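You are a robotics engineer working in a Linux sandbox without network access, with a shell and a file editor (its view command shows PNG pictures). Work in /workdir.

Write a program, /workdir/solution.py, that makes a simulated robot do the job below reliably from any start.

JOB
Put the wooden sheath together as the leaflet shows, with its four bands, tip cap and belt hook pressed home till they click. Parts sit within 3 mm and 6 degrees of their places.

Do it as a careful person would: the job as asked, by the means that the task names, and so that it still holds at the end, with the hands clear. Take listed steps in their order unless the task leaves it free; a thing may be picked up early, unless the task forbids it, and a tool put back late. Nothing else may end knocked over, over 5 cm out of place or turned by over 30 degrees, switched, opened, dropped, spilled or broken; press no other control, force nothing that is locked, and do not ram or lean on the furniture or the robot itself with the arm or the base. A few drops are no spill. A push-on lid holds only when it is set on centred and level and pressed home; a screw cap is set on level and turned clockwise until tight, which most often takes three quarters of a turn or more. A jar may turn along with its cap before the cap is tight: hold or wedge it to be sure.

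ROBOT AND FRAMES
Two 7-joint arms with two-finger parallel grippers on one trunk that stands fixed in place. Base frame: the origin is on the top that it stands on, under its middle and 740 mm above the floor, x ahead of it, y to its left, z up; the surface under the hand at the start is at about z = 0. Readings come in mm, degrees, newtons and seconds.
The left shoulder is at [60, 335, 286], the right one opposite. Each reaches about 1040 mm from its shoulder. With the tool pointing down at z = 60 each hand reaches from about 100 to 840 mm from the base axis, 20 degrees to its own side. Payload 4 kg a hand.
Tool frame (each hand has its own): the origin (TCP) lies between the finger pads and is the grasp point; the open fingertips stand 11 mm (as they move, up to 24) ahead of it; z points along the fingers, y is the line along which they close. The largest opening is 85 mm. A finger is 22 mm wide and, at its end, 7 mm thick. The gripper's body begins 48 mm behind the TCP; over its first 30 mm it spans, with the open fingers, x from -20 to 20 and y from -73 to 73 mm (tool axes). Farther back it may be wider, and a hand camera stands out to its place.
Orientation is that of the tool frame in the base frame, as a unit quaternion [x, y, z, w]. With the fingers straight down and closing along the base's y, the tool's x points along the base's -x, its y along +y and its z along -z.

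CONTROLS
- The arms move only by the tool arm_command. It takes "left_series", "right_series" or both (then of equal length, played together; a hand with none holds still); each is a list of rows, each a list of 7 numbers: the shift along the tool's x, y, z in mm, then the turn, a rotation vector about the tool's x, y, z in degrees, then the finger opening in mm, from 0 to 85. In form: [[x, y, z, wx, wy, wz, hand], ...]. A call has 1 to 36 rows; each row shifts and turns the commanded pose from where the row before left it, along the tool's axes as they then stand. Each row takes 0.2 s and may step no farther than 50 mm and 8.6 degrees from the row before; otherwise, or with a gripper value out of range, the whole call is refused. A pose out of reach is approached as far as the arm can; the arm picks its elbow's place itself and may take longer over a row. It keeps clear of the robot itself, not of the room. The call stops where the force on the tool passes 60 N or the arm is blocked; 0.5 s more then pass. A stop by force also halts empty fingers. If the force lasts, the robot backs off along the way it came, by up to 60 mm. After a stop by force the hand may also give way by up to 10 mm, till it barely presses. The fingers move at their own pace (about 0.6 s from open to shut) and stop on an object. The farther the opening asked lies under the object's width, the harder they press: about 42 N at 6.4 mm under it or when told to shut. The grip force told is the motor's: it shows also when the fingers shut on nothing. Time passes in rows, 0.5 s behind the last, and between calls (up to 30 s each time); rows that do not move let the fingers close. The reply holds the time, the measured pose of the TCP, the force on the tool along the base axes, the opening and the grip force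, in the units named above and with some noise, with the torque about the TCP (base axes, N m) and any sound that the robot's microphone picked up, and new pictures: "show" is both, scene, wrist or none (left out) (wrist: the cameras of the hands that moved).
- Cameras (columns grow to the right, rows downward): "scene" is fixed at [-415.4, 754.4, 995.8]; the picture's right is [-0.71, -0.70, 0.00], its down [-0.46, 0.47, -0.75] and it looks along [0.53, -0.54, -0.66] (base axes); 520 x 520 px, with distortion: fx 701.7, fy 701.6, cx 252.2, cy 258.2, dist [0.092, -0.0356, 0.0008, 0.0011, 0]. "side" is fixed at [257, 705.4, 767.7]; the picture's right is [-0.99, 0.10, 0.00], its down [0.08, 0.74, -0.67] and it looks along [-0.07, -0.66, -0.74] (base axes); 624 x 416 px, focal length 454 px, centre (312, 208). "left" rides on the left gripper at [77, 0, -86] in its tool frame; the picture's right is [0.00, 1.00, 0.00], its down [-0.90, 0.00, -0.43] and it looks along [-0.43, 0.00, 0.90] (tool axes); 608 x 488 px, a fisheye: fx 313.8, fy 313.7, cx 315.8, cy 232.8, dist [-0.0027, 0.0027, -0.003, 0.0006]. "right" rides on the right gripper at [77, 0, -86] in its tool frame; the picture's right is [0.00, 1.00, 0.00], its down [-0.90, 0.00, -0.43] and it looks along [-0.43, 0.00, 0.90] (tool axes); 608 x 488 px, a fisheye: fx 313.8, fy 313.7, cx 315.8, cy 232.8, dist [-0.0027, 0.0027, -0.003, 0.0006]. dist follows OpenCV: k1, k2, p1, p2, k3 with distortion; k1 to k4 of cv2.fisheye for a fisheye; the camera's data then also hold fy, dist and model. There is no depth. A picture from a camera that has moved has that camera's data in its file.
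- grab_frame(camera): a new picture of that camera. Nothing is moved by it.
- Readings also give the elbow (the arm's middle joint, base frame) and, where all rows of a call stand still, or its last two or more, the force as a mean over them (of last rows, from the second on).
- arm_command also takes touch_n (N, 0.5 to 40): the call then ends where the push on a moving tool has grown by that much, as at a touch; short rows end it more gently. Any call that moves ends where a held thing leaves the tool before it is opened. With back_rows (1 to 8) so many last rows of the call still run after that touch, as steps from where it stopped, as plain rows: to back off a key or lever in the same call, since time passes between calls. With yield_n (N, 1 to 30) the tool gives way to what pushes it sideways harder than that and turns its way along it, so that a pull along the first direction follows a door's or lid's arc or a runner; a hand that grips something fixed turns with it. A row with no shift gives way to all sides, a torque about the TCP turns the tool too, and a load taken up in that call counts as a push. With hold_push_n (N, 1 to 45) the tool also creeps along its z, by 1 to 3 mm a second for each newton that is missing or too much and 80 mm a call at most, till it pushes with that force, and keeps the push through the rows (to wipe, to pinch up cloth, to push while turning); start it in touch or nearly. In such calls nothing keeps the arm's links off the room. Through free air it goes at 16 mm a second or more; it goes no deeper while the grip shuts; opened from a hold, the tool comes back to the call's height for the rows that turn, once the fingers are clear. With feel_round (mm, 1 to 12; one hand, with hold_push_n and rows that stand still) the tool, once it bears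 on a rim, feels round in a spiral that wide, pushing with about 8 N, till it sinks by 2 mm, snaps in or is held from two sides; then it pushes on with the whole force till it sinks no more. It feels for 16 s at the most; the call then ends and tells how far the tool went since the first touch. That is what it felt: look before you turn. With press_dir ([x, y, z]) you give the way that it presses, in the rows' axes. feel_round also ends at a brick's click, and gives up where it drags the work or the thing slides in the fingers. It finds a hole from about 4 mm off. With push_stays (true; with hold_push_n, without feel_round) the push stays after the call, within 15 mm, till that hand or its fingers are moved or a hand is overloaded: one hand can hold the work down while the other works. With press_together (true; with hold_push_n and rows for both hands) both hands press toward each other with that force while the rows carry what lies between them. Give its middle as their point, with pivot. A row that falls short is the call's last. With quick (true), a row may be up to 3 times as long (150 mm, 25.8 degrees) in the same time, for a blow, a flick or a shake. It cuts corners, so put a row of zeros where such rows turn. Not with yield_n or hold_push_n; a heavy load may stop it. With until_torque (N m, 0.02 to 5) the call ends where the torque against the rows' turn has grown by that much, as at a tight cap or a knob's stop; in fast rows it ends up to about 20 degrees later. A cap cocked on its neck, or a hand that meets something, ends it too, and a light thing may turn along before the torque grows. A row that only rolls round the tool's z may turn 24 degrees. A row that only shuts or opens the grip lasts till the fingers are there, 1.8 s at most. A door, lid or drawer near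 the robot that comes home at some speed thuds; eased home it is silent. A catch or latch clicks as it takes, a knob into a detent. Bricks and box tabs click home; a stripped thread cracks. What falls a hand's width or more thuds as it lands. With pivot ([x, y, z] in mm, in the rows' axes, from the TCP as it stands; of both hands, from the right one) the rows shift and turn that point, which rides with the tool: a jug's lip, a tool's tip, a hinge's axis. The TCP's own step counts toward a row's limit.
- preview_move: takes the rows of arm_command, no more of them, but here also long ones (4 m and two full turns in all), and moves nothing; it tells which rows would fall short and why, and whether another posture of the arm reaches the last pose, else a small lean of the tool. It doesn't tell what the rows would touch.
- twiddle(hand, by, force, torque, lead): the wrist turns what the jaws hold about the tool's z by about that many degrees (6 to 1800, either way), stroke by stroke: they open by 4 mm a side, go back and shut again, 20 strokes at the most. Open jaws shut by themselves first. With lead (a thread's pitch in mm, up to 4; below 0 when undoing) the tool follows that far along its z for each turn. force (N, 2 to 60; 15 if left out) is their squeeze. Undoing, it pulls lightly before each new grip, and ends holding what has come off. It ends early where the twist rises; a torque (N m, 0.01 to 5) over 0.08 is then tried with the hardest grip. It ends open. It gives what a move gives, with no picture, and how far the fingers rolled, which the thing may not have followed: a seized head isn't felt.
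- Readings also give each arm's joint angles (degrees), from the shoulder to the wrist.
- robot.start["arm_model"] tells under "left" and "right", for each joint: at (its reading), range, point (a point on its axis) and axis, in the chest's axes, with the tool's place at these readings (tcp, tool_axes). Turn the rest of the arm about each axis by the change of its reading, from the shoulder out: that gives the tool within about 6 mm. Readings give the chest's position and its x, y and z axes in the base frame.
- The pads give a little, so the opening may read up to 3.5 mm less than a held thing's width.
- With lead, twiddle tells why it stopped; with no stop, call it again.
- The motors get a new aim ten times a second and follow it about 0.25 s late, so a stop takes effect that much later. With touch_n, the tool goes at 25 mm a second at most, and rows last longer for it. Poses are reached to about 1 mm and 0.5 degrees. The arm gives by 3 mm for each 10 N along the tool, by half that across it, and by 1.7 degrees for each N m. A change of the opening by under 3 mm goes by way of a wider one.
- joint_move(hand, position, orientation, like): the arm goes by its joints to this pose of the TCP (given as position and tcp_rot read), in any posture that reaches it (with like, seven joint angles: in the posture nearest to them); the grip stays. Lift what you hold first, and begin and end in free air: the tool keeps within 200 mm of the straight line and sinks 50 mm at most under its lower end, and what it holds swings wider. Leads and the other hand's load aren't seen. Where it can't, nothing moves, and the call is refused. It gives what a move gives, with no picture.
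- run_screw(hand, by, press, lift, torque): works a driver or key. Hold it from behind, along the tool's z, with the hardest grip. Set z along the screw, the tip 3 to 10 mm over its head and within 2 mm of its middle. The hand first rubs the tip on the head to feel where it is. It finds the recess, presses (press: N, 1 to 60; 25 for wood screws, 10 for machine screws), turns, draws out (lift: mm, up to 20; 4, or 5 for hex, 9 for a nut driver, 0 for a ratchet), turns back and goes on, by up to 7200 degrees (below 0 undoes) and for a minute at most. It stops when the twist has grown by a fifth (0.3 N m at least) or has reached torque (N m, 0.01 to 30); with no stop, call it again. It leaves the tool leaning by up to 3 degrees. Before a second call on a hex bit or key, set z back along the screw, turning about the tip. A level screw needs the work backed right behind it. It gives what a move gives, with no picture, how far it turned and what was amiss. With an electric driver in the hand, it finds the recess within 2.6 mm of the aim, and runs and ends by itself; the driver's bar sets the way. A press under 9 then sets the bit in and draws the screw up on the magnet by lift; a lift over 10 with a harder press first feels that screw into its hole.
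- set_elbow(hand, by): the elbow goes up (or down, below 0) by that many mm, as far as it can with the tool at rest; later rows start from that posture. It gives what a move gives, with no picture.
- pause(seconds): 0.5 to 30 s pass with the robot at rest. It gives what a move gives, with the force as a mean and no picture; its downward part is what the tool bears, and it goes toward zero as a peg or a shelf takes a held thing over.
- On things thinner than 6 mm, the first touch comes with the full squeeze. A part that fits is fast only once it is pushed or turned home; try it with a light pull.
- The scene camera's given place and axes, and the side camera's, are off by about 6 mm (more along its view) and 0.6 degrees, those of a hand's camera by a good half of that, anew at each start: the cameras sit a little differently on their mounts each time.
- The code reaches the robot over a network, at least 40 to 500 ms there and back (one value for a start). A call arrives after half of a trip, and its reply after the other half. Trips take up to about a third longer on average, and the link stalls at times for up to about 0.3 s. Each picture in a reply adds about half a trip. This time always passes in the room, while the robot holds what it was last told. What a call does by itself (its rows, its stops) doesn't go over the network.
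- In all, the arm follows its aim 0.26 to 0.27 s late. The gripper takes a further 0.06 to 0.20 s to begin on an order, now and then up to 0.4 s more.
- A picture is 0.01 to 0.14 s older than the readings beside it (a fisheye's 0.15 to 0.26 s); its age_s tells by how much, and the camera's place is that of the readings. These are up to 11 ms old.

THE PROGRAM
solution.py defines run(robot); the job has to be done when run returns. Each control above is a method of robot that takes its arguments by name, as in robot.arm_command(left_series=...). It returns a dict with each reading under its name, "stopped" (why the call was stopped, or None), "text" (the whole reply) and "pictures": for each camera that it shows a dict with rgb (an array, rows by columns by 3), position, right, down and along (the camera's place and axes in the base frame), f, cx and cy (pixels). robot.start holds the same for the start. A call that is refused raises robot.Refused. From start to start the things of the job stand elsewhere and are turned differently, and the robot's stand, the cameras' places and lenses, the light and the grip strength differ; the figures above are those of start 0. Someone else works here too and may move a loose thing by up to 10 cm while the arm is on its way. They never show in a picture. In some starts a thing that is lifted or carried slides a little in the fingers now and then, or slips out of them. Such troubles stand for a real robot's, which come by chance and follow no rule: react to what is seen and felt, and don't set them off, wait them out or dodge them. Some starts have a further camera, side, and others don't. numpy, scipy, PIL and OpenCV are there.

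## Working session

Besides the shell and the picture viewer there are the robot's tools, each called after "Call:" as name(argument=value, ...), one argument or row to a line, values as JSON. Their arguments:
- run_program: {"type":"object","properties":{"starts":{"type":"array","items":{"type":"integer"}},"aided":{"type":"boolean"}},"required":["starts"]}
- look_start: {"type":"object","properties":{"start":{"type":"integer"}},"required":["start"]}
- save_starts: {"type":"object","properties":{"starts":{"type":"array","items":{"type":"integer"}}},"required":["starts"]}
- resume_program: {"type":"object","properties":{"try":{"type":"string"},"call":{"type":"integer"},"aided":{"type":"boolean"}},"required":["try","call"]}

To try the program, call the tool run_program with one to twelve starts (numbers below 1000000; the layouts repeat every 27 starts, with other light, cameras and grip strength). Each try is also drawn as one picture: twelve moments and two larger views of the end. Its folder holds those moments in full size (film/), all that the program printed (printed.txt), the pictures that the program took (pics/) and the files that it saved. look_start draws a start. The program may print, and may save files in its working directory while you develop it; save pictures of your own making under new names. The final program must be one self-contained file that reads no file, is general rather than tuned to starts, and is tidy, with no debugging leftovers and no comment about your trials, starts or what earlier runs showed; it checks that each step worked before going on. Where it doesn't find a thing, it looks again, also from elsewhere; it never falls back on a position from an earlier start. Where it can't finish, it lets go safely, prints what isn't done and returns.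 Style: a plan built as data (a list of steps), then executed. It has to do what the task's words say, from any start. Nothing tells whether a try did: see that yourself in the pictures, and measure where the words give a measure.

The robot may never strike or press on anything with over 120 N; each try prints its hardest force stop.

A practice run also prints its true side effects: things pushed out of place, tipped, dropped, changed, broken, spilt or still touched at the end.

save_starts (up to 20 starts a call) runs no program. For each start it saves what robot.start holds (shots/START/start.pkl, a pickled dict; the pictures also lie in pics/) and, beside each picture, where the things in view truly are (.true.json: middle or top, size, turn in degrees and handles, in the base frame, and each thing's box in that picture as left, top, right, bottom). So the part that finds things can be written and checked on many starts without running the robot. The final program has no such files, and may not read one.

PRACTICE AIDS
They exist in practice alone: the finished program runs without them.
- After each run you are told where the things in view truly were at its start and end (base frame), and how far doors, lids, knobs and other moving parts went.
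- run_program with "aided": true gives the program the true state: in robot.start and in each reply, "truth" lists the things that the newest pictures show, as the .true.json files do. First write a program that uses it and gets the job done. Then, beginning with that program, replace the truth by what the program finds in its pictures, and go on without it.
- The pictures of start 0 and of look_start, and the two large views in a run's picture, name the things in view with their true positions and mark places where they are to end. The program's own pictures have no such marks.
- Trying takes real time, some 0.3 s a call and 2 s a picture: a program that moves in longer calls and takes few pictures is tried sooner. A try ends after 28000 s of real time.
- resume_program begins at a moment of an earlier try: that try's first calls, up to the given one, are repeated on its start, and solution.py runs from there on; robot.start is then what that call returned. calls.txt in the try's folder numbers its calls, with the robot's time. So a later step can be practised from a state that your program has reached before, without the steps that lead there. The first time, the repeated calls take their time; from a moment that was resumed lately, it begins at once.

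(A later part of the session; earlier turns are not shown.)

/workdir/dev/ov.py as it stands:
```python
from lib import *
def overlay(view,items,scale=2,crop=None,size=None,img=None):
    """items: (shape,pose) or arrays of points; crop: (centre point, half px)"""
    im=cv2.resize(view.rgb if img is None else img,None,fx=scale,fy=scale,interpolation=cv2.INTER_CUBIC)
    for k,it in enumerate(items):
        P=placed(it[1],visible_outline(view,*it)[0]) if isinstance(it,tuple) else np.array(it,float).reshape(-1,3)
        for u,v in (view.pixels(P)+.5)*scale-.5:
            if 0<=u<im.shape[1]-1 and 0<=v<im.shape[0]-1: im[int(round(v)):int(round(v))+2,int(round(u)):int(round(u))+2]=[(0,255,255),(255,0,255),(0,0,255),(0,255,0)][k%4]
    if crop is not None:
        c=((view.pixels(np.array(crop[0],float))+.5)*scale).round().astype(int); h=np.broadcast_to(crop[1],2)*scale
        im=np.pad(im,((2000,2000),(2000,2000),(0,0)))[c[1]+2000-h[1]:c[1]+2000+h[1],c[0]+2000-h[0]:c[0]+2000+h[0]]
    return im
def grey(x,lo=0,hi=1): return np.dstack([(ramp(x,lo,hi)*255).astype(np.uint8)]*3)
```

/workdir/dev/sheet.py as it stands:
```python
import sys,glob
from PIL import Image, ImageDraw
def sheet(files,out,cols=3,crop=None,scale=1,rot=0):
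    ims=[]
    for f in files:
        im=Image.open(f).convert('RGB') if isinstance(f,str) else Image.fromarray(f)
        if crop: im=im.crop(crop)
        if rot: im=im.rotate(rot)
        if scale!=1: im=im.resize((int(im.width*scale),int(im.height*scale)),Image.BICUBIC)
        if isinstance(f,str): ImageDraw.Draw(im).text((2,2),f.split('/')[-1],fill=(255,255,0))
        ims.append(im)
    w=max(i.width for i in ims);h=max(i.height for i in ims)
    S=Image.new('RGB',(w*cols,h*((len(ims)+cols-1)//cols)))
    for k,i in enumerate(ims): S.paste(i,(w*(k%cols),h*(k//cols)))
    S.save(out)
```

```bash
cd /workdir && cat src/80_banding.py src/90_plan.py
```

```text
# ---------------------------------------------------------------- bands and cap: one hand holds the sheath, the other slides them on

TIP_X, TIP_Z = 335.0, 9.9
# For each part: where its origin is when it is home (x, z), how far its leading edge is ahead of that, and where the sheath is held.
BRASS_SEATS = {BANDS[0]: (77.5, 14.2, 7.5, 42), BANDS[1]: (142.5, 13.3, 7.5, 106), BANDS[2]: (207.5, 12.4, 7.5, 166),
               BANDS[3]: (267.5, 11.5, 7.5, 166), CAP: (315.0, 10.6, 0.0, 166)}
BALANCED_X = 106        # held nearer to the mouth than this, the sheath tips in the fingers
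WAITING_X = 180.0       # where the first band is left while the sheath is taken anew by its mouth
LIFTS = 14.0, 45.0


def holder_hold(x):
    """The hand leans toward the mouth, away from the other one."""
    return Hold(low_corner(x, 1.5, 0, WORK_LEAN, wood_width(x)), wood_width(x))


def stand_costs(bench, room, holder, poses):
    """What it costs to work on the sheath at each of some poses, with this hand holding it and the arms not crossed."""
    needs = [(holder, holder_hold(x).pose, wood_width(x)) for x in (42, 106, 166)]
    places = [(shape, x, z + 1.5) for shape, (x, z, _, _) in BRASS_SEATS.items()] + [(BANDS[0], TIP_X + 25, TIP_Z + LIFTS[1])]
    needs += [(holder.other, shift(x, 0, z) @ HOLDS[shape][0].pose, HOLDS[shape][0].width) for shape, x, z in places]
    askew = np.abs(wrap(heading(poses) + 90 * holder.side))
    costs = np.where(askew < 50, askew / 100 + np.abs(wrap(heading(poses) - heading(bench.body.pose))) / 150, np.inf)
    for hand, tool, _ in needs:
        able = np.flatnonzero(np.isfinite(costs))
        costs[able[~room.in_reach(hand.side, poses[able] @ tool) | (wrist_of(poses[able] @ tool)[:, 0] < 180)]] = np.inf
    able = np.flatnonzero(np.isfinite(costs))
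    costs[able[room.gap(placed(poses[able], thinned(SHEATH.skin, 12))) < -2]] = np.inf
    for hand, tool, width in needs:
        able = np.flatnonzero(np.isfinite(costs))
        costs[able] += grasp_costs(bench, room, hand, poses[able] @ tool, width)[0] / 3
    return costs + norm(placed(poses, SHEATH.middle[None])[:, 0] - bench.body.middle) / 500


def find_holder(bench):
    """The hand that is to hold the sheath; where the two hands cannot work well on it as it lies, it is first carried elsewhere."""
    body = bench.body
    for _ in range(3):
        locate(bench, body)
        room, holder = bench.room(body), bench.hands[int(heading(body.pose) > 0)]
        here = stand_costs(bench, room, holder, body.pose[None])[0]
        if np.isfinite(here) and bench.stand_chosen:
            return holder
        spots, yaws = table_grid((460, 0), 260, 20).reshape(-1, 3), np.arange(-180, 180, 10)
        poses = np.array([shift(*spot) for spot in spots])[:, None] @ np.array([turn(z=yaw) @ SHEATH.rests[0] for yaw in yaws])
        poses = poses.reshape(-1, 4, 4)
        costs = np.min([stand_costs(bench, room, hand, poses) for hand in bench.hands], 0)
        bench.stand_chosen = True
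        if np.isinf(min(here, costs.min())):
            break
        if here > costs.min() + 0.8:
            carry(bench, body, [poses[i] for i in np.argsort(costs)[:8] if costs[i] < costs.min() + 0.3])
    raise Trouble("no place was found where both hands can work on the sheath")


def grasp_at(bench, hand, thing, hold):
    """The grasp of a thing where it lies on the table, be it the sheath or a part on it."""
    costs, openings = grasp_costs(bench, bench.room(bench.body), hand, (thing.pose @ hold.pose)[None], hold.width)
    return Grasp(hand, hold, thing.pose, openings[0], costs[0])


def place_on_sheath(bench, part):
    return (inverse(bench.body.pose) @ part.pose)[:3, 3]


def slide(bench, worker, x, z, y=0.0, **how):
    """Move the held part to a place on the sheath; tells whether it was stopped."""
    return worker.move(bench.body.pose @ shift(x, y, z) @ inverse(worker.load.seat), **how)


def check_loads(bench):
    if not all(hand.has_load() for hand in bench.hands):
        raise Trouble("something slipped out of the fingers")


def slide_along(bench, worker, x, z):
    """Slide the held part along the sheath; where it catches on an edge, back off and try a little to the side."""
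    part = worker.load
    way = np.sign(x - place_on_sheath(bench, part)[0])
    for dy, dz in ((0, 0), (0, 1), (1, 0.5), (-1, 0.5), (0, -1), (0, 2), (2, 0), (-2, 0), (0, -2), (0, 3.5), (0, -3.5)):
        if dy or dz:
            slide(bench, worker, place_on_sheath(bench, part)[0] - 4 * way, z + dz, dy, step=2)
        stopped = slide(bench, worker, x, z + dz, dy, step=5, touch_n=5)
        check_loads(bench)
        if not stopped or (x - place_on_sheath(bench, part)[0]) * way < 1:
            return
    raise Trouble(f"the {part.shape.name} is stuck on the sheath")


def shove(bench, worker, force):
    """Push the held part toward the mouth till it resists with this force, or pull if that is below 0; tells whether it resisted."""
    worker.ease()
    way = -np.sign(force) * bench.body.pose[:3, 0]
    stopped = worker.move(shift(*(1.3 * abs(force) + (10 if force > 0 else 3)) * way) @ worker.tool, 0.8, touch_n=abs(force))
    check_loads(bench)
    return bool(stopped)


def push_home(bench, worker):
    """Press the held part against its seat till it clicks, and let go of it; one that has clicked before need only stand a light pull."""
    part, rig, clicks = worker.load, bench.rig, bench.rig.clicks
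    x, z, _, _ = BRASS_SEATS[part.shape]
    if place_on_sheath(bench, part)[0] > x + 5:
        slide_along(bench, worker, x + 4, z)
    for force in (6, 9):
        if rig.clicks == clicks:
            shove(bench, worker, force)
        if rig.clicks > clicks or (part.clicked and shove(bench, worker, -3)):
            let_go(worker, worker.width + 12, bench.body)
            part.seat, part.clicked, part.home = shift(x, 0, z), True, True
            return


def on_sheath(bench, part, margin=10.0):
    if part not in bench.brass:
        return False
    x, y, z = place_on_sheath(bench, part)
    return 60 < x < TIP_X - margin and abs(y) < 10 and abs(z - 12) < 10


def lay_down(bench):
    """Lower the sheath gently to where it lay, together with the part that a hand may hold on it, and draw both hands clear."""
    body, hands = bench.body, [hand for hand in bench.hands if hand.load is bench.body or on_sheath(bench, hand.load)]
    floor = 1.8 if any(hand.load is not body for hand in hands) else rest_height(bench, body)
    back = np.clip((body.carrier.grasp.pose - body.pose)[:2, 3], -10, 10)
    for aside, stop, step in ((back, floor + 4, 6.0), ((0, 0), floor - 1, 0.7)):
        gripped_at = placed(inverse(body.pose), body.carrier.tool[:3, 3])[0]
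        move = np.r_[aside, min(stop - placed(body.pose, (gripped_at, 0, 0))[2], -0.01)]
        steps = np.linspace(0, move, int(np.ceil(norm(move) / step)) + 1)[1:]
        if bench.rig.play({hand: np.array([shift(*each) @ hand.tool for each in steps]) for hand in hands}, touch_n=7):
            break
    body.ride(None)
    for hand in sorted(hands, key=lambda hand: hand.load is body):
        if (part := hand.load) is body:
            let_go(hand, hand.width + 12)
        else:
            let_go(hand, hand.width + 12, body)
            part.seat = shift(max(part.seat[0, 3], BRASS_SEATS[part.shape][0]), 0, BRASS_SEATS[part.shape][1])
    body.pose = shift(*body.pose[:2, 3], floor) @ turn(z=heading(body.pose))
    rise_together(bench, [hand for hand in bench.hands if hand in hands or not hand.load], HOVER, 12)


def rise_together(bench, hands, by, step):
    heights = np.linspace(0, by, int(np.ceil(by / step)) + 1)[1:]
    bench.rig.play({hand: np.array([shift(z=z) @ hand.tool for z in heights]) for hand in hands}, still=1)


def thread(bench, part):
    """Bring a band or the cap over the tip of the lifted sheath, and home if the holding hand leaves room for that."""
    body = bench.body
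    locate(bench, part)
    holder = find_holder(bench)
    worker, hold = holder.other, HOLDS[part.shape][0]
    x, z, lead, held_at = BRASS_SEATS[part.shape]
    ends = [Grasp(hand, each, part.pose, cost=0.0 if (hand, each) == (worker, hold) else np.inf)
            for hand, each in itertools.product(bench.hands, HOLDS[part.shape])]
    fetch(bench, part, ends)
    before_tip = shift(TIP_X + lead + 12, 0, TIP_Z)
    bench.hover(worker, shift(z=LIFTS[1]) @ body.pose @ before_tip @ hold.pose)
    room = bench.room(body)
    low = shift(z=LIFTS[0]) @ body.pose @ before_tip
    clear = room.gap(placed(low, part.shape.skin)) > 3 and min(room.hand_gaps(low @ hold.pose, hold.width, hold.width)) > 3
    take(bench, body, grasp_at(bench, holder, body, holder_hold(max(held_at, BALANCED_X))))
    lift(holder, LIFTS[0] if clear else LIFTS[1])
    if worker.move(body.pose @ before_tip @ inverse(part.seat), 10, still=1, touch_n=5):
        raise Trouble(f"the {part.shape.name} met something before the tip")
    views = [holder.picture(), worker.picture()]
    look_in_hand(bench, holder, views)
    look_in_hand(bench, worker, views[1:])
    worker.settle(body.pose @ shift(TIP_X + lead + 4, 0, TIP_Z) @ inverse(part.seat), step=5)
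    slide_along(bench, worker, TIP_X + lead - 6, TIP_Z)
    if lead:
        slide_along(bench, worker, TIP_X + lead - 16, z + 0.3)
    if held_at < BALANCED_X:
        slide_along(bench, worker, WAITING_X, z + 0.3)
    else:
        push_home(bench, worker)
    lay_down(bench)


def take_both(bench, part, held_at, height):
    """Take hold of the sheath and of a part that is on it, and lift them; gives the hand that has the part."""
    body, holder = bench.body, find_holder(bench)
    worker, hold = holder.other, HOLDS[part.shape][0]
    look_over(bench)
    if part.carrier is not body:
        raise Trouble(f"the {part.shape.name} is not on the sheath")
    take(bench, body, grasp_at(bench, holder, body, holder_hold(held_at)))
    worker.grasp = grasp_at(bench, worker, part, hold)
    worker.opening = worker.grasp.opening
    bench.hover(worker, worker.grasp.tool)
    close_on(bench, worker, part, hold)
    part.ride(worker)
    worker.load, worker.gripped = part, worker.width
    rise_together(bench, bench.hands, height, min(height / 2, 6))
    check_loads(bench)
    return worker


def press(bench, part):
    """Press home a part that is on the sheath; one that will not click is taken off again."""
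    x, z, _, held_at = BRASS_SEATS[part.shape]
    worker = take_both(bench, part, held_at, 1.5)
    push_home(bench, worker)
    if not part.home:
        slide_along(bench, worker, max(x + 4, WAITING_X), z)
    lay_down(bench)
    if not part.home:
        take_off(bench, part)


def take_off(bench, part):
    """A part fits only one way round, which does not show; so put it aside, to be threaded the next way."""
    _, z, lead, held_at = BRASS_SEATS[part.shape]
    worker = take_both(bench, part, max(held_at, BALANCED_X), LIFTS[1])
    slide_along(bench, worker, TIP_X + lead + 15, z)
    lay_down(bench)
    stow(bench, worker)
    part.pose = part.pose @ part.shape.looks[-1 - part.turnings % 2]
    part.clicked, part.turnings = False, part.turnings + 1


def brass_along(view, pose, xs):
    """How much the sheath's top looks like brass at some places along it: yellow, or striped by reflections."""
    heights = np.interp(xs, (77, 325), (29.5, 22))
    strip = placed(pose, [np.c_[xs, np.full(len(xs), y), heights] for y in range(-8, 9, 2)])
    tones = np.array([view.sample(np.ascontiguousarray(tone), strip).mean(0) for tone in view.tones])
    stripes = ramp(norm(np.gradient(tones, xs, axis=1).T), 0.03, 0.07)
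    return np.maximum(stripes, view.sample(view.share("brass"), strip).mean(0))


def look_over(bench):
    """Find where along the sheath each brass part is, and whether the hook stands in its slot."""
    body, view, xs = bench.body, look_at_body(bench), np.arange(50, 400, 0.5)
    brass = brass_along(view, body.pose, xs)
    for part in [part for part in bench.brass[::-1] if part.carrier is body]:
        (x, z, lead, _), half = BRASS_SEATS[part.shape], round(np.ptp(part.shape.points[:, 0])) + 1
        match = np.convolve(brass, np.r_[np.full(6, -1 / 12), np.full(2 * half + 1, 0.5 / half), np.full(6, -1 / 12)], "same")
        places = xs - part.shape.middle[0]
        best = np.where((places > x - 4) & (places - lead < TIP_X), match, 0).argmax()
        brass[max(best - half, 0):] = 0
        part.seat, part.home = shift(places[best], 0, z), part.home and places[best] < x + 3.5
        if match[best] < 0.25:
            part.lose()
    if bench.hook.carrier is body:
        right, high = (likeness(view, HOOK, shift(z=z) @ bench.hook.pose, 1)[0] for z in (0, 8))
        if right < max(high, 0.3):
            bench.hook.lose()
# ---------------------------------------------------------------- the plan

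MOST_TRIES = 10     # of one step


@dataclass
class Step:
    name: str
    done: callable
    action: callable
    tries: int = 0


def inspect(bench):
    look_over(bench)
    bench.inspected = all(part.home for part in (*bench.brass, bench.hook))


def make_plan(bench):
    """The leaflet's steps in their order, each with the test that tells whether it is done."""
    def pegs_in():
        return sum(peg.carrier is bench.body for peg in bench.pegs)

    plan = [Step("look the table over", lambda: bench.surveyed, survey),
            Step("make room for the fingers", lambda: not bench.blocked, make_room)]
    plan += [Step(f"put peg {count} in", lambda count=count: pegs_in() >= count, set_peg) for count in (1, 2, 3, 4)]
    plan += [Step("lay the front on the pegs", lambda: bench.body.shape is SHEATH, set_front)]
    for part in bench.brass:
        plan += [Step(f"slide {part.shape.name} on", lambda part=part: part.carrier is bench.body, functools.partial(thread, part=part)),
                 Step(f"press {part.shape.name} home", lambda part=part: part.home, functools.partial(press, part=part))]
    return plan + [Step("put the belt hook in", lambda: bench.hook.carrier is bench.body, set_hook),
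                   Step("press the belt hook home", lambda: bench.hook.home, press_hook),
                   Step("check the finished sheath", lambda: bench.inspected, inspect)]


def note_drops(bench):
    """Account for what has slipped out of the fingers."""
    for hand in bench.hands:
        if hand.load:
            hand.grip(0.0)
        if hand.load and not hand.has_load():
            thing, hand.load = hand.load, None
            if on_sheath(bench, thing):
                thing.ride(bench.body)
            elif thing is bench.body and on_sheath(bench, hand.other.load):
                thing.ride(hand.other)
            else:
                thing.lose()


def set_aside(bench, hand):
    """Put the held thing back where it was taken from, or failing that down where it is."""
    try:
        put_down(bench, hand.grasp)
    except Trouble:
        thing = hand.load
        hand.rise(-max(placed(thing.pose, thing.shape.points)[:, 2].min(), 0), 5, touch_n=4)
        let_go(hand, min(hand.width + 14, WIDE_OPEN))
        thing.lose()
        hand.rise(HOVER, 12)


def free_hands(bench):
    """After trouble: leave on the table whatever the hands hold, and draw them clear."""
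    note_drops(bench)
    for hand in bench.hands:
        if not hand.load:
            hand.grip(hand.opening or min(hand.width + 14, WIDE_OPEN))
            hand.rise(max(70 - hand.tool[2, 3], 0), 12)
        elif on_sheath(bench, hand.load, -25) and not on_sheath(bench, hand.load):
            hand.move(shift(*35 * bench.body.pose[:3, 0]) @ hand.tool, 5, touch_n=10)
    if any(on_sheath(bench, hand.load) for hand in bench.hands):
        lay_down(bench)
    for hand in sorted(bench.hands, key=lambda hand: hand.load is not bench.body):
        if hand.load:
            set_aside(bench, hand)


def start_afresh(bench):
    """Trust no place any more, and look the table over again."""
    for thing in bench.known():
        if not thing.carrier:
            thing.lost = True
    bench.surveyed = bench.stand_chosen = False


def heed_pops(bench, pops):
    """A pop means that some part has come loose, so the parts are pressed again till a click has made up for it."""
    clicked = [part for part in (*bench.brass, bench.hook) if part.clicked]
    all_fast = bench.rig.clicks - bench.rig.pops == len(clicked)
    for part in clicked:
        part.home = all_fast or (part.home and bench.rig.pops == pops)
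    bench.inspected &= bench.rig.pops == pops


def attempt(bench, name, action):
    """Tells whether an action went through without trouble."""
    try:
        action(bench)
    except Exception as trouble:
        print(f"{name}: {trouble}")
        return False
    return True


def run(robot):
    bench, failures = Bench(robot), 0
    plan = make_plan(bench)
    while (step := next((step for step in plan if not step.done()), None)) and step.tries < MOST_TRIES:
        step.tries, pops = step.tries + 1, bench.rig.pops
        if attempt(bench, step.name, step.action):
            failures *= step.action is make_room
        else:
            failures += 1
            attempt(bench, "free the hands", free_hands) or attempt(bench, "free the hands", free_hands)
            if failures % 3 == 0:
                start_afresh(bench)
        heed_pops(bench, pops)
    for hand in bench.hands:
        hand.rise(max(150 - hand.tool[2, 3], 0))
    left = [step.name for step in plan if not step.done()]
    print("Not done: " + ", ".join(left) if left else "The sheath is put together.")
```

```bash
cd /workdir && cat dev/trace.py dev/x2.py dev/kin.py dev/k3.py dev/ed.py dev/lay.py dev/stub.py
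```

```text
import pickle as _pk, time as _tm, os as _os, sys as _sys
from PIL import Image as _Im
np.set_printoptions(suppress=True, linewidth=200, precision=1, floatmode='fixed')
_LOG = open('trace.txt', 'w'); _N = [0]; _V = [0]; _B = [None]; _FITS = []; _RESUME = None; _PICS = {}; _HEARD = []; _VIEWS = []
_T = [0]; _CAP = [6, 1700]
class _Stop(BaseException): pass
def _log(*a, **k): print(*a, file=_LOG, flush=True, **k)
class _Rec:
    def __init__(s, r): s.r = r; s.start = r.start; s.Refused = r.Refused
    def __getattr__(s, n):
        f = getattr(s.r, n)
        def g(**kw):
            out = f(**kw); _N[0] += 1
            if n == 'arm_command':
                how = {k: v for k, v in kw.items() if 'series' not in k}
                extra = [l.replace('the force on the tool changed by as much as was asked', 'force').replace('stopped in ', '').split('; the commanded')[0][:200] for l in out['text'].split('\n') if not l.startswith(('left_', 'right_', 'chest', 'time', 'left joints', 'right joints')) and 'joints allow' not in l]
                for h in ('left', 'right'):
                    if h + '_series' in kw and (how or extra or _V[0]):
                        _log('     ', _N[0], h[0], np.array(out[h + '_position']), 'F', np.array(out.get(h + '_mean force', out[h + '_force'])), 'T', (100 * np.array(out[h + '_ft_torque'])).round().astype(int), 'w', out[h + '_gripper_width'], 'touch' * ('touch_n' in how), extra or '')
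            elif n == 'preview_move' and 'short' in out['text']: _log('      preview', out['text'][:150].replace('\n', ' '))
            if n == 'grab_frame': _PICS[id(out['pictures'][kw['camera']]['rgb'])] = _N[0]
            _HEARD.extend(f'{w.strip()}@{_N[0]}' for w in re.findall(r'heard:(.*)', out['text']))
            if out.get('truth'): s.truth = out['truth']
            return out
        return g
def _wrap(name, tell=lambda *a, **k: ''):
    f = globals()[name]
    def g(*a, **k):
        _log(f'  {name} @{_N[0]}', tell(*a, **k)); return f(*a, **k)
    globals()[name] = g
def _g(g): return f'{g.hand.name} lean {np.degrees(np.arcsin(-g.tool[2, 0])):.0f} w{g.hold.width:.0f} open {g.opening:.0f} cost {g.cost:.1f} at {g.tool[:3, 3]} yaw {to_stance(g.tool)[3]:.0f}'
_wrap('take', lambda b, t, g: t.shape.name + ' ' + _g(g)); _wrap('put_down', lambda b, g: _g(g)); _wrap('sink'); _wrap('free_hands'); _wrap('start_afresh'); _wrap('press_down'); _wrap('lay_down'); _wrap('take_off'); _wrap('stow'); _wrap('push_home'); _wrap('take_stock', lambda b, v: [t.shape.name for t in missing(b.things)])
_wrap('shove', lambda b, w, f: f'{f} from {place_on_sheath(b, w.load)}'); _wrap('slide_along', lambda b, w, x, z: f'{place_on_sheath(b, w.load)} -> {x} {z}')
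_settle = Hand.settle
def _s(h, goal, *a, **k):
    n = _N[0]; _settle(h, goal, *a, **k); _log(f'      settle x{_N[0] - n}', h.tool[:3, 3] - goal[:3, 3], to_six(h.tool @ inverse(goal))[3:])
Hand.settle = _s
_push = push_home
def push_home(*a):
    _V[0] = 1
    try: return _push(*a)
    finally: _V[0] = 0
_fit = fit
def fit(shape, pose, views, *a, **k):
    out = _fit(shape, pose, views, *a, **k); who = _sys._getframe(1).f_code.co_name
    if who not in ('recognise', 'find_leaflet', '<listcomp>'):
        ax = k.get('axes', pose); d = ax[:3, :3].T @ (placed(out[0], shape.middle) - placed(pose, shape.middle)); r = ax[:3, :3].T @ to_six(out[0] @ inverse(pose))[3:]
        _log(f'    fit#{len(_FITS)} {who} {shape.name} support {out[1]:.2f} d', d, r, 'at', placed(out[0], shape.middle), f'{heading(out[0]):.2f}', end=' ')
        T = getattr(_B[0].rig.robot, 'truth', None)
        if T:
            t = min(T, key=lambda t: norm(np.array(t['centre']) - placed(out[0], shape.middle))); _log('T', np.array(t['centre']).astype(int), int(t['yaw']), t['tilt'], end='')
        _log()
        _FITS.append(dict(who=who, shape=shape.name, before=pose, after=out[0], support=out[1], others=[(o.shape.name, o.pose) for o in k.get('others', ())], axes=ax,
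                          views=[dict(id=id(v), rgb=v.rgb, focal=v.focal, centre=v.centre, fisheye=v.fisheye, bends=v.bends, pose=v.pose, tool=v.tool, opening=v.opening) for v in views[:2]]))
    return out
_recognise = recognise
def recognise(views, shape, near, floor, others, *a):
    out = _recognise(views, shape, near, floor, others, *a)
    if shape in (PEG, HOOK): _log(f'    recognise {shape.name} @{_N[0]}', near, f'{out[0]:.2f}', placed(out[1], shape.middle), f'yaw {heading(out[1]):.0f} up {out[1][2, 2]:.0f}')
    return out
_visit = visit
def visit(bench, views, spots, shapes, floor, count):
    out = _visit(bench, views, spots, shapes, floor, count)
    if len(shapes) > 1:
        for r in out: _log('    found', np.array([100 * s for s, _ in r]).round().astype(int), placed(r[0][1], shapes[0].middle))
    return out
_picture = Hand.picture
def _p(h):
    v = _picture(h); _VIEWS.append((_N[0], h.name, v.tool, v.opening, h.mount)); return v
Hand.picture = _p
_calibrate = calibrate
def calibrate(h, *a):
    m = h.mount; g = _calibrate(h, *a); _log('    calibrate', h.name, len(a[0]), g, h.mount[:3, 3] - m[:3, 3], to_six(h.mount @ inverse(m))[3:] * 10); return g
_likeness = likeness
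def likeness(view, shape, pose, *a):
    out = _likeness(view, shape, pose, *a); who = _sys._getframe(2).f_code.co_name
    if who == 'look_over' and shape is HOOK: _log(f'      likeness {shape.name} {out[0]:.2f}')
    return out
_look_over = look_over
def look_over(b):
    _look_over(b); _log('    seats', np.array([p.seat[0, 3] - BRASS_SEATS[p.shape][0] for p in b.brass if p.carrier is b.body]))
_count_pegs = count_pegs
def count_pegs(b):
    _count_pegs(b); _log('    pegs', [p.carrier is b.body for p in b.pegs])
_SH = {s.name: s for s in (BACK, FRONT, SHEATH, PEG, CAP, HOOK, PLATE, LEAFLET, *BANDS)}
def _all(b): return [b.body, b.front, b.hook, *b.pegs, *b.brass, b.plate, b.leaflet]
def _save(b):
    A = _all(b)
    _pk.dump(dict(things=[(t.shape.name, t.seat, t.lost, t.home, A.index(t.carrier) if t.carrier in A else None, t in b.things) for t in A], mounts=[h.mount for h in b.hands], openings=[h.opening for h in b.hands], active=b.hands.index(b.active)), open(f'state_{_N[0]}.pkl', 'wb'))
def _load(b, f):
    S = _pk.load(open(f, 'rb')); A = _all(b); _N[0] = int(f.split('_')[-1][:-4])
    for t, (n, seat, lost, home, c, _) in zip(A, S['things']): t.shape, t.seat, t.lost, t.home, t.clicked, t.carrier = _SH[n], seat, lost, home, home, None if c is None else A[c]
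    b.things = [t for t, s in zip(A, S['things']) if s[-1]]; b.note_leaflet(b.leaflet.pose); b.rig.clicks = sum(t.home for t in A); b.stand_chosen = any(t.carrier is b.body for t in b.brass); b.surveyed = True; b.active = b.hands[S['active']]
    for h, m, o in zip(b.hands, S['mounts'], S['openings']): h.mount, h.opening = m, o
_make_plan = make_plan
def make_plan(bench):
    _B[0] = bench
    if _RESUME: _load(bench, _RESUME)
    plan = _make_plan(bench)
    for step in plan:
        def act(b, step=step, f=step.action):
            _log(f'== {step.name} @{_N[0]} t={b.rig.reply["time"]:.0f} cpu={_tm.process_time():.0f}')
            if b.surveyed: _save(b)
            try: f(b)
            except Exception as e:
                _log('  TROUBLE', e, f'@{_N[0]}'); _T[0] += 1
                if not isinstance(e, Trouble): import traceback; _log(traceback.format_exc())
                if _T[0] > _CAP[0]: print(step.name, e, 'ABORT'); raise _Stop
                raise
            if b.rig.reply["time"] > _CAP[1]: print(step.name, 'ABORT by time'); raise _Stop
        step.action = act
    return plan
_run = run
def run(robot):
    if _RESUME:
        robot.start.setdefault('pictures', {})
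        if not all(h in robot.start['pictures'] for h in ('left', 'right')):
            for h in ('left', 'right'): robot.start['pictures'][h] = _pk.load(open('/workdir/shots/0/start.pkl', 'rb'))['pictures'][h]
    try: _run(_Rec(robot))
    except _Stop: pass
    finally:
        import cv2 as _c
        seen = {}
        for F in _FITS:
            for v in F['views']: v['rgb'] = seen.setdefault(id(v['rgb']), _c.imencode('.png', v['rgb'])[1])
        _pk.dump(_FITS, open('fits.pkl', 'wb')); _pk.dump((_VIEWS, {h.name: h.mount for h in _B[0].hands}), open('views.pkl', 'wb')); print('cpu', round(_tm.process_time()), 'heard', ' '.join(_HEARD))
_RESUME = '/workdir/runs/031_start15/state_352.pkl'
def _torque_ease(h):
    for _ in range(5):
        h.move(h.tool, still=2); T = h.reading('ft_torque'); F = h.reading('mean force')
        if norm(T) < 0.05 and norm(F) < 1.5: return
        c = h.load.middle; T = T - np.cross(c - h.tool[:3, 3], F) / 1000
        h.move(shift(*0.5 * F) @ shift(*c) @ turn(*np.clip(5 * T, -1, 1)) @ shift(*-c) @ h.tool, 1.0, still=2)
def make_plan(bench, f=make_plan):
    plan = f(bench); part = bench.brass[0]
    def exp(b):
        w = take_both(b, part, 42, 1.5); _V[0] = 1
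        slide_along(b, w, 82, 14.2)
        for k, force in enumerate((6, 9, 9, 13, 17)):
            if k >= 2: _torque_ease(w)
            shove(b, w, force)
            for h in b.hands: fit(h.load.shape, h.load.pose, [h.picture()], (0.5, 0.03, 0.1, 0.03, 1.0, 0.1), others=[h.other.load], axes=h.tool)
            if b.rig.clicks: break
            shove(b, w, -3)
        let_go(w, 70, b.body); lay_down(b); look_over(b)
        raise _Stop
    return [Step('exp', lambda: False, exp)]
"""kinematic rehearsal of the whole plan: kin.py MODE seeds..."""
import sys,pickle,glob,time,io,contextlib; sys.path.insert(0,'/workdir/dev')
import lib as L
from stub import *
class KS(Stub):
    def __init__(s,n):
        super().__init__(n); s.minw={'left':0,'right':0}; s.state.update({'text':'','stopped':None}); s.calls=0
        for h in s.minw: s.state[h+'_mean force']=[0,0,0]
    def arm_command(s,**kw):
        st=super().arm_command(**kw); s.calls+=1
        for h in s.minw:
            if h+'_series' in kw:
                st[h+'_gripper_width']=max(st[h+'_gripper_width'],s.minw[h])
        return st
    def set_elbow(s,**kw): return s.state
def rest_pose(shape,c,yaw,k=0,floor=0): return shift(c[0],c[1],floor)@turn(z=yaw)@shape.rests[k]
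def lay_out(b,n,rng,mode):
    T=truth(n); b.note_leaflet(leaflet(n)); d=90*round(heading(b.leaflet.pose)/90); near=lambda y:d+wrap(2*(y-d))/2
    pegs=list(b.pegs)
    for t in T:
        nm,c,y=t['name'],t['centre'],t['yaw']
        if 'back' in nm: b.body.pose=rest_pose(BACK,c,near(y+14))
        elif 'front' in nm: b.front.pose=rest_pose(FRONT,c,near(y))
        elif 'peg' in nm: pegs.pop().pose=rest_pose(PEG,c,y+100,int(t['tilt']>45),11*(c[2]>15))
        elif 'band' in nm: k={58:0,53:1,48:2,43:3}[int(max(t['size']))]; b.brass[k].pose=rest_pose(BANDS[k],c,near(y+38*(k==3)))
        elif 'cap' in nm: b.brass[4].pose=rest_pose(CAP,c,near(y+12))
        elif 'hook' in nm: b.hook.pose=rest_pose(HOOK,c,y+180*rng.integers(2),int(t['tilt']>45))
    fs=sorted(glob.glob(f'/workdir/runs/0[23]*_start{n}/state_*'))
    if fs:
        S=pickle.load(open(sorted([f for f in fs if f.split('/')[-2]==fs[-1].split('/')[-2]],key=lambda s:int(s.split('_')[-1][:-4]))[0],'rb'))['things']
        if S[12][1] is not None: b.plate.pose=S[12][1]
        if norm(S[0][1][:3,3]-b.body.pose[:3,3])<25: b.body.pose=S[0][1]
    def free(t,pose): r=b.room(t); P=placed(pose,t.shape.skin); return r.gap(P,False)>-0.5 and r.wall_gap(P).min()>20 and P[:,0].min()>0
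    if b.plate.lost:
        for _ in range(50):
            p=shift(*b.body.pose[:2,3])@turn(z=d)@shift(-95+rng.normal()*15,58+rng.normal()*10)@turn(z=90)
            if free(b.plate,p): b.plate.pose=p; break
    for p in pegs:
        while True:
            q=b.body.pose@shift(rng.uniform(-150,200),rng.uniform(-120,200))@PEG.rests[0]
            if free(p,q): p.pose=q; break
    note=''
    if mode:
        for t in rng.choice([b.body,b.front,b.hook,*b.pegs,*b.brass],3,replace=False):
            if t is b.body and any(p.middle[2]>15 for p in b.pegs): continue
            for _ in range(50):
                c=t.middle+np.r_[unit(rng.normal(size=2))*rng.uniform(20,100),0]
                if mode==1: q=rest_pose(t.shape,c,heading(t.pose)+rng.uniform(-40,40)) if t.shape is not PEG else rest_pose(PEG,c,0)
                else:
                    c=c+(np.array([400,0,0])-c)*rng.uniform()*(t.shape.colour!='wood')
                    q=rest_pose(t.shape,c,rng.uniform(-180,180) if t.shape.colour!='wood' else heading(t.pose)+rng.uniform(-30,30),rng.integers(len(t.shape.rests)))
                    q=q@shift(*t.shape.middle)@t.shape.looks[rng.integers(len(t.shape.looks))]@shift(*-t.shape.middle)
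                if free(t,q): t.pose=q; note+=f' {t.shape.name}@{t.middle.round().astype(int).tolist()}'; break
    return note
LOG=[]; real={k:getattr(L,k) for k in('close_on','take','put_down','make_plan')}
def close_on(b,h,t,hold): b.rig.robot.minw[h.name]=hold.width; real['close_on'](b,h,t,hold)
real["let_go"]=L.let_go
def let_go(h,*a): h.rig.robot.minw[h.name]=0; real["let_go"](h,*a)
L.let_go=let_go
def shove(b,w,f): b.rig.clicks+=1; return True
def take(b,t,g): real['take'](b,t,g); LOG.append((t.shape.name,g))
def afresh(b): b.stand_chosen=False
def look_at(b): L.look_at_body(b)
def press_down(h,f): h.rig.clicks+=1
L.close_on,L.shove,L.take,L.start_afresh,L.look_over,L.press_down=close_on,shove,take,afresh,look_at,press_down
L.confirm=L.look_in_hand=lambda *a:None; L.Hand.picture=lambda h:True; L.count_pegs=lambda b:L.look_at_body(b,30)
def rehearse(seed,mode,verbose=False):
    n=seed%27; rng=np.random.default_rng(seed); robot=KS(n); LOG.clear(); info={}
    def survey(b):
        info['b']=b; info['note']=lay_out(b,n,rng,mode); b.surveyed=True
        for t in [b.hook,*b.pegs,*b.brass]:
            if not(b.look(t.middle,175) or b.look(t.middle,260)): print('no look',t.shape.name,t.middle)
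    L.survey=survey; L.MOST_TRIES=4; t0=time.time(); out=io.StringIO()
    with contextlib.redirect_stdout(sys.stdout if verbose else out): L.run(robot)
    import collections; c=collections.Counter(n for n,_ in LOG)
    lines=[l[:60] for l in out.getvalue().strip().split('\n') if 'put together' not in l]
    print(seed,n,'OK ' if 'put together' in out.getvalue() else 'FAIL',f'{time.time()-t0:.0f}s rows {robot.rows} takes',' '.join(f'{c[s.name]}' for s in(PEG,BACK,FRONT,SHEATH,*BANDS,CAP,HOOK)),f'worst {max([0]+[g.cost for _,g in LOG]):.1f}',list(dict.fromkeys(lines)),info['note'] if lines else '',flush=True)
    return info['b']
if __name__=='__main__':
    for s in sys.argv[2:]: rehearse(int(s),int(sys.argv[1]))
from kin import *
L.MOST_TRIES=1
class Halt(BaseException): pass
rf=L.fetch
def fetch(b,t,ends):
    try: return rf(b,t,ends)
    except L.Trouble as e:
        room=b.room(t); print('  ',t.shape.name,t.middle,'heading',round(heading(t.pose)),'local',placed(inverse(b.body.pose),t.middle),'ends',costs_of(ends).min(),'setbacks',len(b.setbacks))
        for h in b.hands:
            tools=np.array([t.pose@tw@hold.pose for tw in t.shape.twins for hold in L.HOLDS[t.shape]]); W=np.array([hold.width for tw in t.shape.twins for hold in L.HOLDS[t.shape]])
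            ok=(tools[:,2,2]<-0.48)&(np.abs(tools[:,2,1])<0.05); tools=tools[ok]; W=W[ok]
            span,bend,tw=posture(h.side,tools); rise=upper_arm_rise(h.side,tools); r=room.in_reach(h.side,tools)&room.in_reach(h.side,shift(z=45)@tools)
            g=np.array([room.hand_gaps(T,w+8,w) for T,w in zip(tools,W)])
            print('     ',h.name,len(tools),'span ok',((span>SPAN[0])&(span<SPAN[1])).sum(),f'({span.min():.0f}-{span.max():.0f})','reach',r.sum(),'fingers',(g[:,0]>0.2).sum(),'body',(g[:,2]>2).sum(),'reach&fingers',(r&(g[:,0]>0.2)).sum(),'all',(r&(g[:,0]>0.2)&(g[:,2]>2)).sum(),'table',np.isfinite(costs_of(grasp_table(b,room,t.shape,[t.pose],[(h,o) for o in L.HOLDS[t.shape]]))).sum())
        raise Halt
L.fetch=fetch
for s in sys.argv[2:]:
    print(s)
    try: rehearse(int(s),int(sys.argv[1]),True)
    except Halt: pass
def sub(f, a, b, n=1):
    s = open(f'/workdir/src/{f}.py').read(); assert s.count(a) >= 1, (f, a); open(f'/workdir/src/{f}.py', 'w').write(s.replace(a, b) if n == 0 else s.replace(a, b, n))
def cut(f, a, b, new):
    s = open(f'/workdir/src/{f}.py').read(); i = s.index(a); j = s.index(b, i + 1) if b else len(s); open(f'/workdir/src/{f}.py', 'w').write(s[:i] + new + s[j:])
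import json,glob,numpy as np,pickle
def truth(s):
    out={}
    for f in sorted(glob.glob(f'/workdir/shots/{s}/pics/*.true.json')):
        for t in json.load(open(f))['things']:
            out[(t['name'],tuple(t['centre']))]=t
    return list(out.values())
if __name__=='__main__':
    import cv2
    S=np.full((5*330,6*310,3),255,np.uint8)
    for s in range(27):
        oy,ox=(s//6)*330,(s%6)*310
        px=lambda p:(int(ox+155-p[1]*.28),int(oy+300-p[0]*.28))
        cv2.rectangle(S,(ox,oy),(ox+309,oy+329),(200,200,200)); cv2.putText(S,str(s),(ox+4,oy+18),0,.6,(0,0,0),2)
        for c,r in(((0,0),48),((60,330),50),((60,-330),50)): cv2.circle(S,px(c),int(r*.28),(120,120,120),1)
        for t in truth(s):
            c=np.array(t['centre']); n=t['name']; y=np.radians(t['yaw']); X=np.array([np.cos(y),np.sin(y),0]); Y=np.array([-X[1],X[0],0])
            box=lambda a,b,col:cv2.polylines(S,[np.array([px(c+i*a*X+j*b*Y) for i,j in((1,1),(1,-1),(-1,-1),(-1,1))])],True,col,1)
            if 'leaflet' in n: box(210,96,(255,0,0)); cv2.line(S,px(c+210*X+96*Y),px(c-210*X+96*Y),(255,0,0),3)
            elif 'front' in n: box(171,30,(0,140,255)); cv2.circle(S,px(c-150*X),3,(0,0,0))
            elif 'back' in n: box(171,30,(0,200,0))
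            elif 'peg' in n: cv2.circle(S,px(c),2,(0,0,255) if t['tilt']<45 else (255,0,255),-1)
            elif 'band' in n: cv2.putText(S,str({58:1,53:2,48:3,43:4}[int(max(t['size']))]),(px(c)[0]-5,px(c)[1]+5),0,.45,(0,100,160),1)
            elif 'cap' in n: cv2.putText(S,'c',(px(c)[0]-5,px(c)[1]+5),0,.5,(0,100,160),1)
            else: box(25,9,(0,0,120))
    cv2.imwrite('pics/a.png',S)
import sys,pickle,glob; sys.path.insert(0,'/workdir/dev')
from lib import *
from lay import truth
np.set_printoptions(suppress=True,linewidth=160,precision=1)
class Stub:
    class Refused(Exception): pass
    def __init__(s,n):
        s.start=pickle.load(open(f'/workdir/shots/{n}/start.pkl','rb')); s.state=dict(s.start); s.T={}; s.rows=0
        for h in('left','right'):
            T=shift(*s.start[h+'_position']); T[:3,:3]=Rotation.from_quat(s.start[h+'_tcp_rot']).as_matrix(); s.T[h]=T
    def arm_command(s,**kw):
        s.state=dict(s.state)
        for h,side in(('left',1),('right',-1)):
            for r in kw.get(h+'_series',[]):
                assert norm(np.array(r[:3]))<=50 and norm(np.array(r[3:6]))<=8.6
                s.T[h]=s.T[h]@from_six(r[:6]); s.state[h+'_gripper_width']=r[6]; s.rows+=1
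            T=s.T[h]; s.state.update({h+'_position':T[:3,3],h+'_tcp_rot':Rotation.from_matrix(T[:3,:3]).as_quat(),h+'_elbow':elbow_of(side,T,10)})
        return s.state
    def preview_move(s,**kw): return {'text':'ok'}
    def set_elbow(s,**kw): return s.state
    def grab_frame(s,camera): return s.start
def leaflet(n):
    t=[t for t in truth(n) if 'leaflet' in t['name']][0]; return shift(*t['centre'][:2])@turn(z=t['yaw'])
if __name__=='__main__':
    for n in range(27):
        b=Bench(Stub(n)); b.note_leaflet(leaflet(n)); out=[]
        for h in b.hands:
            b=Bench(Stub(n)); b.note_leaflet(leaflet(n)); h=b.hands[h.side<0]
            try: b.park(h); b.park(h.other); out.append(b.rig.robot.rows)
            except Trouble as e: out.append(str(e))
        print(n,[b.parks[h][:3,3].round().tolist() for h in b.hands],out)
```

```bash
cd /workdir && ls pics runs dev shots | head -150; cat dev/st.py dev/fv.py
```

```text
dev:
a1.py
a2.py
a3.py
a4.py
ba0.py
ba1.py
base0.py
base1.py
bz.py
c1.py
c2.py
c3.py
c4.py
c5.py
cam0.py
collect.py
ds.py
e1.py
e10.py
e11.py
e12.py
e13.py
e2.py
e3.py
e4.py
e5.py
e6.py
e7.py
e8.py
e9.py
ed.py
fit0.py
fit1.py
fv.py
h0.py
halves.pkl
hz.py
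j0.py
k0.py
k1.py
k3.py
kin.py
lay.py
lf.py
lib.py
lo.py
m1.py
m2.py
mounts.pkl
mounts2.pkl
ov.py
p1.py
p10.py
p2.py
p3.py
p4.py
p5.py
p6.py
p7.py
p8.py
p9.py
plates.pkl
q1.py
q2.py
q3.py
q4.py
r1.py
r2.py
r3.py
refine.py
sheet.py
small.pkl
src_031
st.py
stub.py
t1.py
t2.py
t3.py
t4.py
trace.py
w0.py
x1.py
x2.py

pics:
a.png
b.png
c.png

runs:
003_start14
004_start0
005_start0
006_start0
007_start0
008_start0
009_start0
010_start0
011_start0
012_start0
013_start0
014_start0
015_start0
016_start0
017_start0
018_start0
019_start0
020_start0
021_start0
022_start1
022_start2
022_start3
022_start4
022_start5
022_start6
023_start0
024_start0
024_start1
024_start8
025_start10
025_start11
025_start12
025_start13
025_start14
025_start2
025_start3
025_start4
025_start5
025_start6
025_start7
025_start9
026_start14
026_start15
026_start18
026_start6
026_start9
027_start13
028_start13
029_start13
029_start3
030_start1
030_start3
031_start0
031_start1
031_start10
031_start11
031_start15
031_start2
031_start3
from stub import *
import lib
_SH = {s.name: s for s in (BACK, FRONT, SHEATH, PEG, CAP, HOOK, PLATE, LEAFLET, *BANDS)}
def _all(b): return [b.body, b.front, b.hook, *b.pegs, *b.brass, b.plate, b.leaflet]
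def state(f):
    n=int(f.split('start')[1].split('/')[0])%27; b=Bench(Stub(n)); S = pickle.load(open(f, 'rb')); A = _all(b)
    for t, (n, seat, lost, home, c, _) in zip(A, S['things']): t.shape, t.seat, t.lost, t.home, t.carrier = _SH[n], seat, lost, home, None if c is None else A[c]
    b.things = [t for t, s in zip(A, S['things']) if s[-1]]; b.note_leaflet(b.leaflet.pose); b.surveyed = True; b.active = b.hands[S['active']]
    return b
import sys,pickle,glob; sys.path.insert(0,'/workdir/dev')
from lib import *
from ov import *
from sheet import sheet
np.set_printoptions(suppress=True,linewidth=170,precision=2)
SH={s.name:s for s in (BACK,FRONT,SHEATH,PEG,CAP,HOOK,PLATE,LEAFLET,*BANDS)}
class H: pass
def mk(d):
    v=View.__new__(View); v.rgb=cv2.imdecode(d['rgb'],1); v.images={}
    for k in('focal','centre','fisheye','bends','tool','opening'): setattr(v,k,d[k])
    v.hand=H(); v.hand.mount=inverse(d['tool'])@d['pose']; return v
def fits(run):
    F=pickle.load(open(glob.glob(f'/workdir/runs/{run}/fits.pkl')[0],'rb'))
    return F
def get(f): return SH[f['shape']],[mk(d) for d in f['views']],[Thing(SH[n],p) for n,p in f['others']]
if __name__=='__main__':
    F=fits(sys.argv[1]); ims=[]; half=int(sys.argv[2])
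    for k in sys.argv[3:]:
        f=F[int(k)]; sh,V,O=get(f)
        for v in V:
            P=placed(f['after'],visible_outline(v,sh,f['after'],O)[0])
            ims.append(overlay(v,[P],1) if not half else overlay(v,[P],max(1,round(200/half)),(placed(f['after'],sh.middle),half)))
    sheet(ims,'/workdir/pics/a.png',min(len(ims),3 if not half else 4))
```

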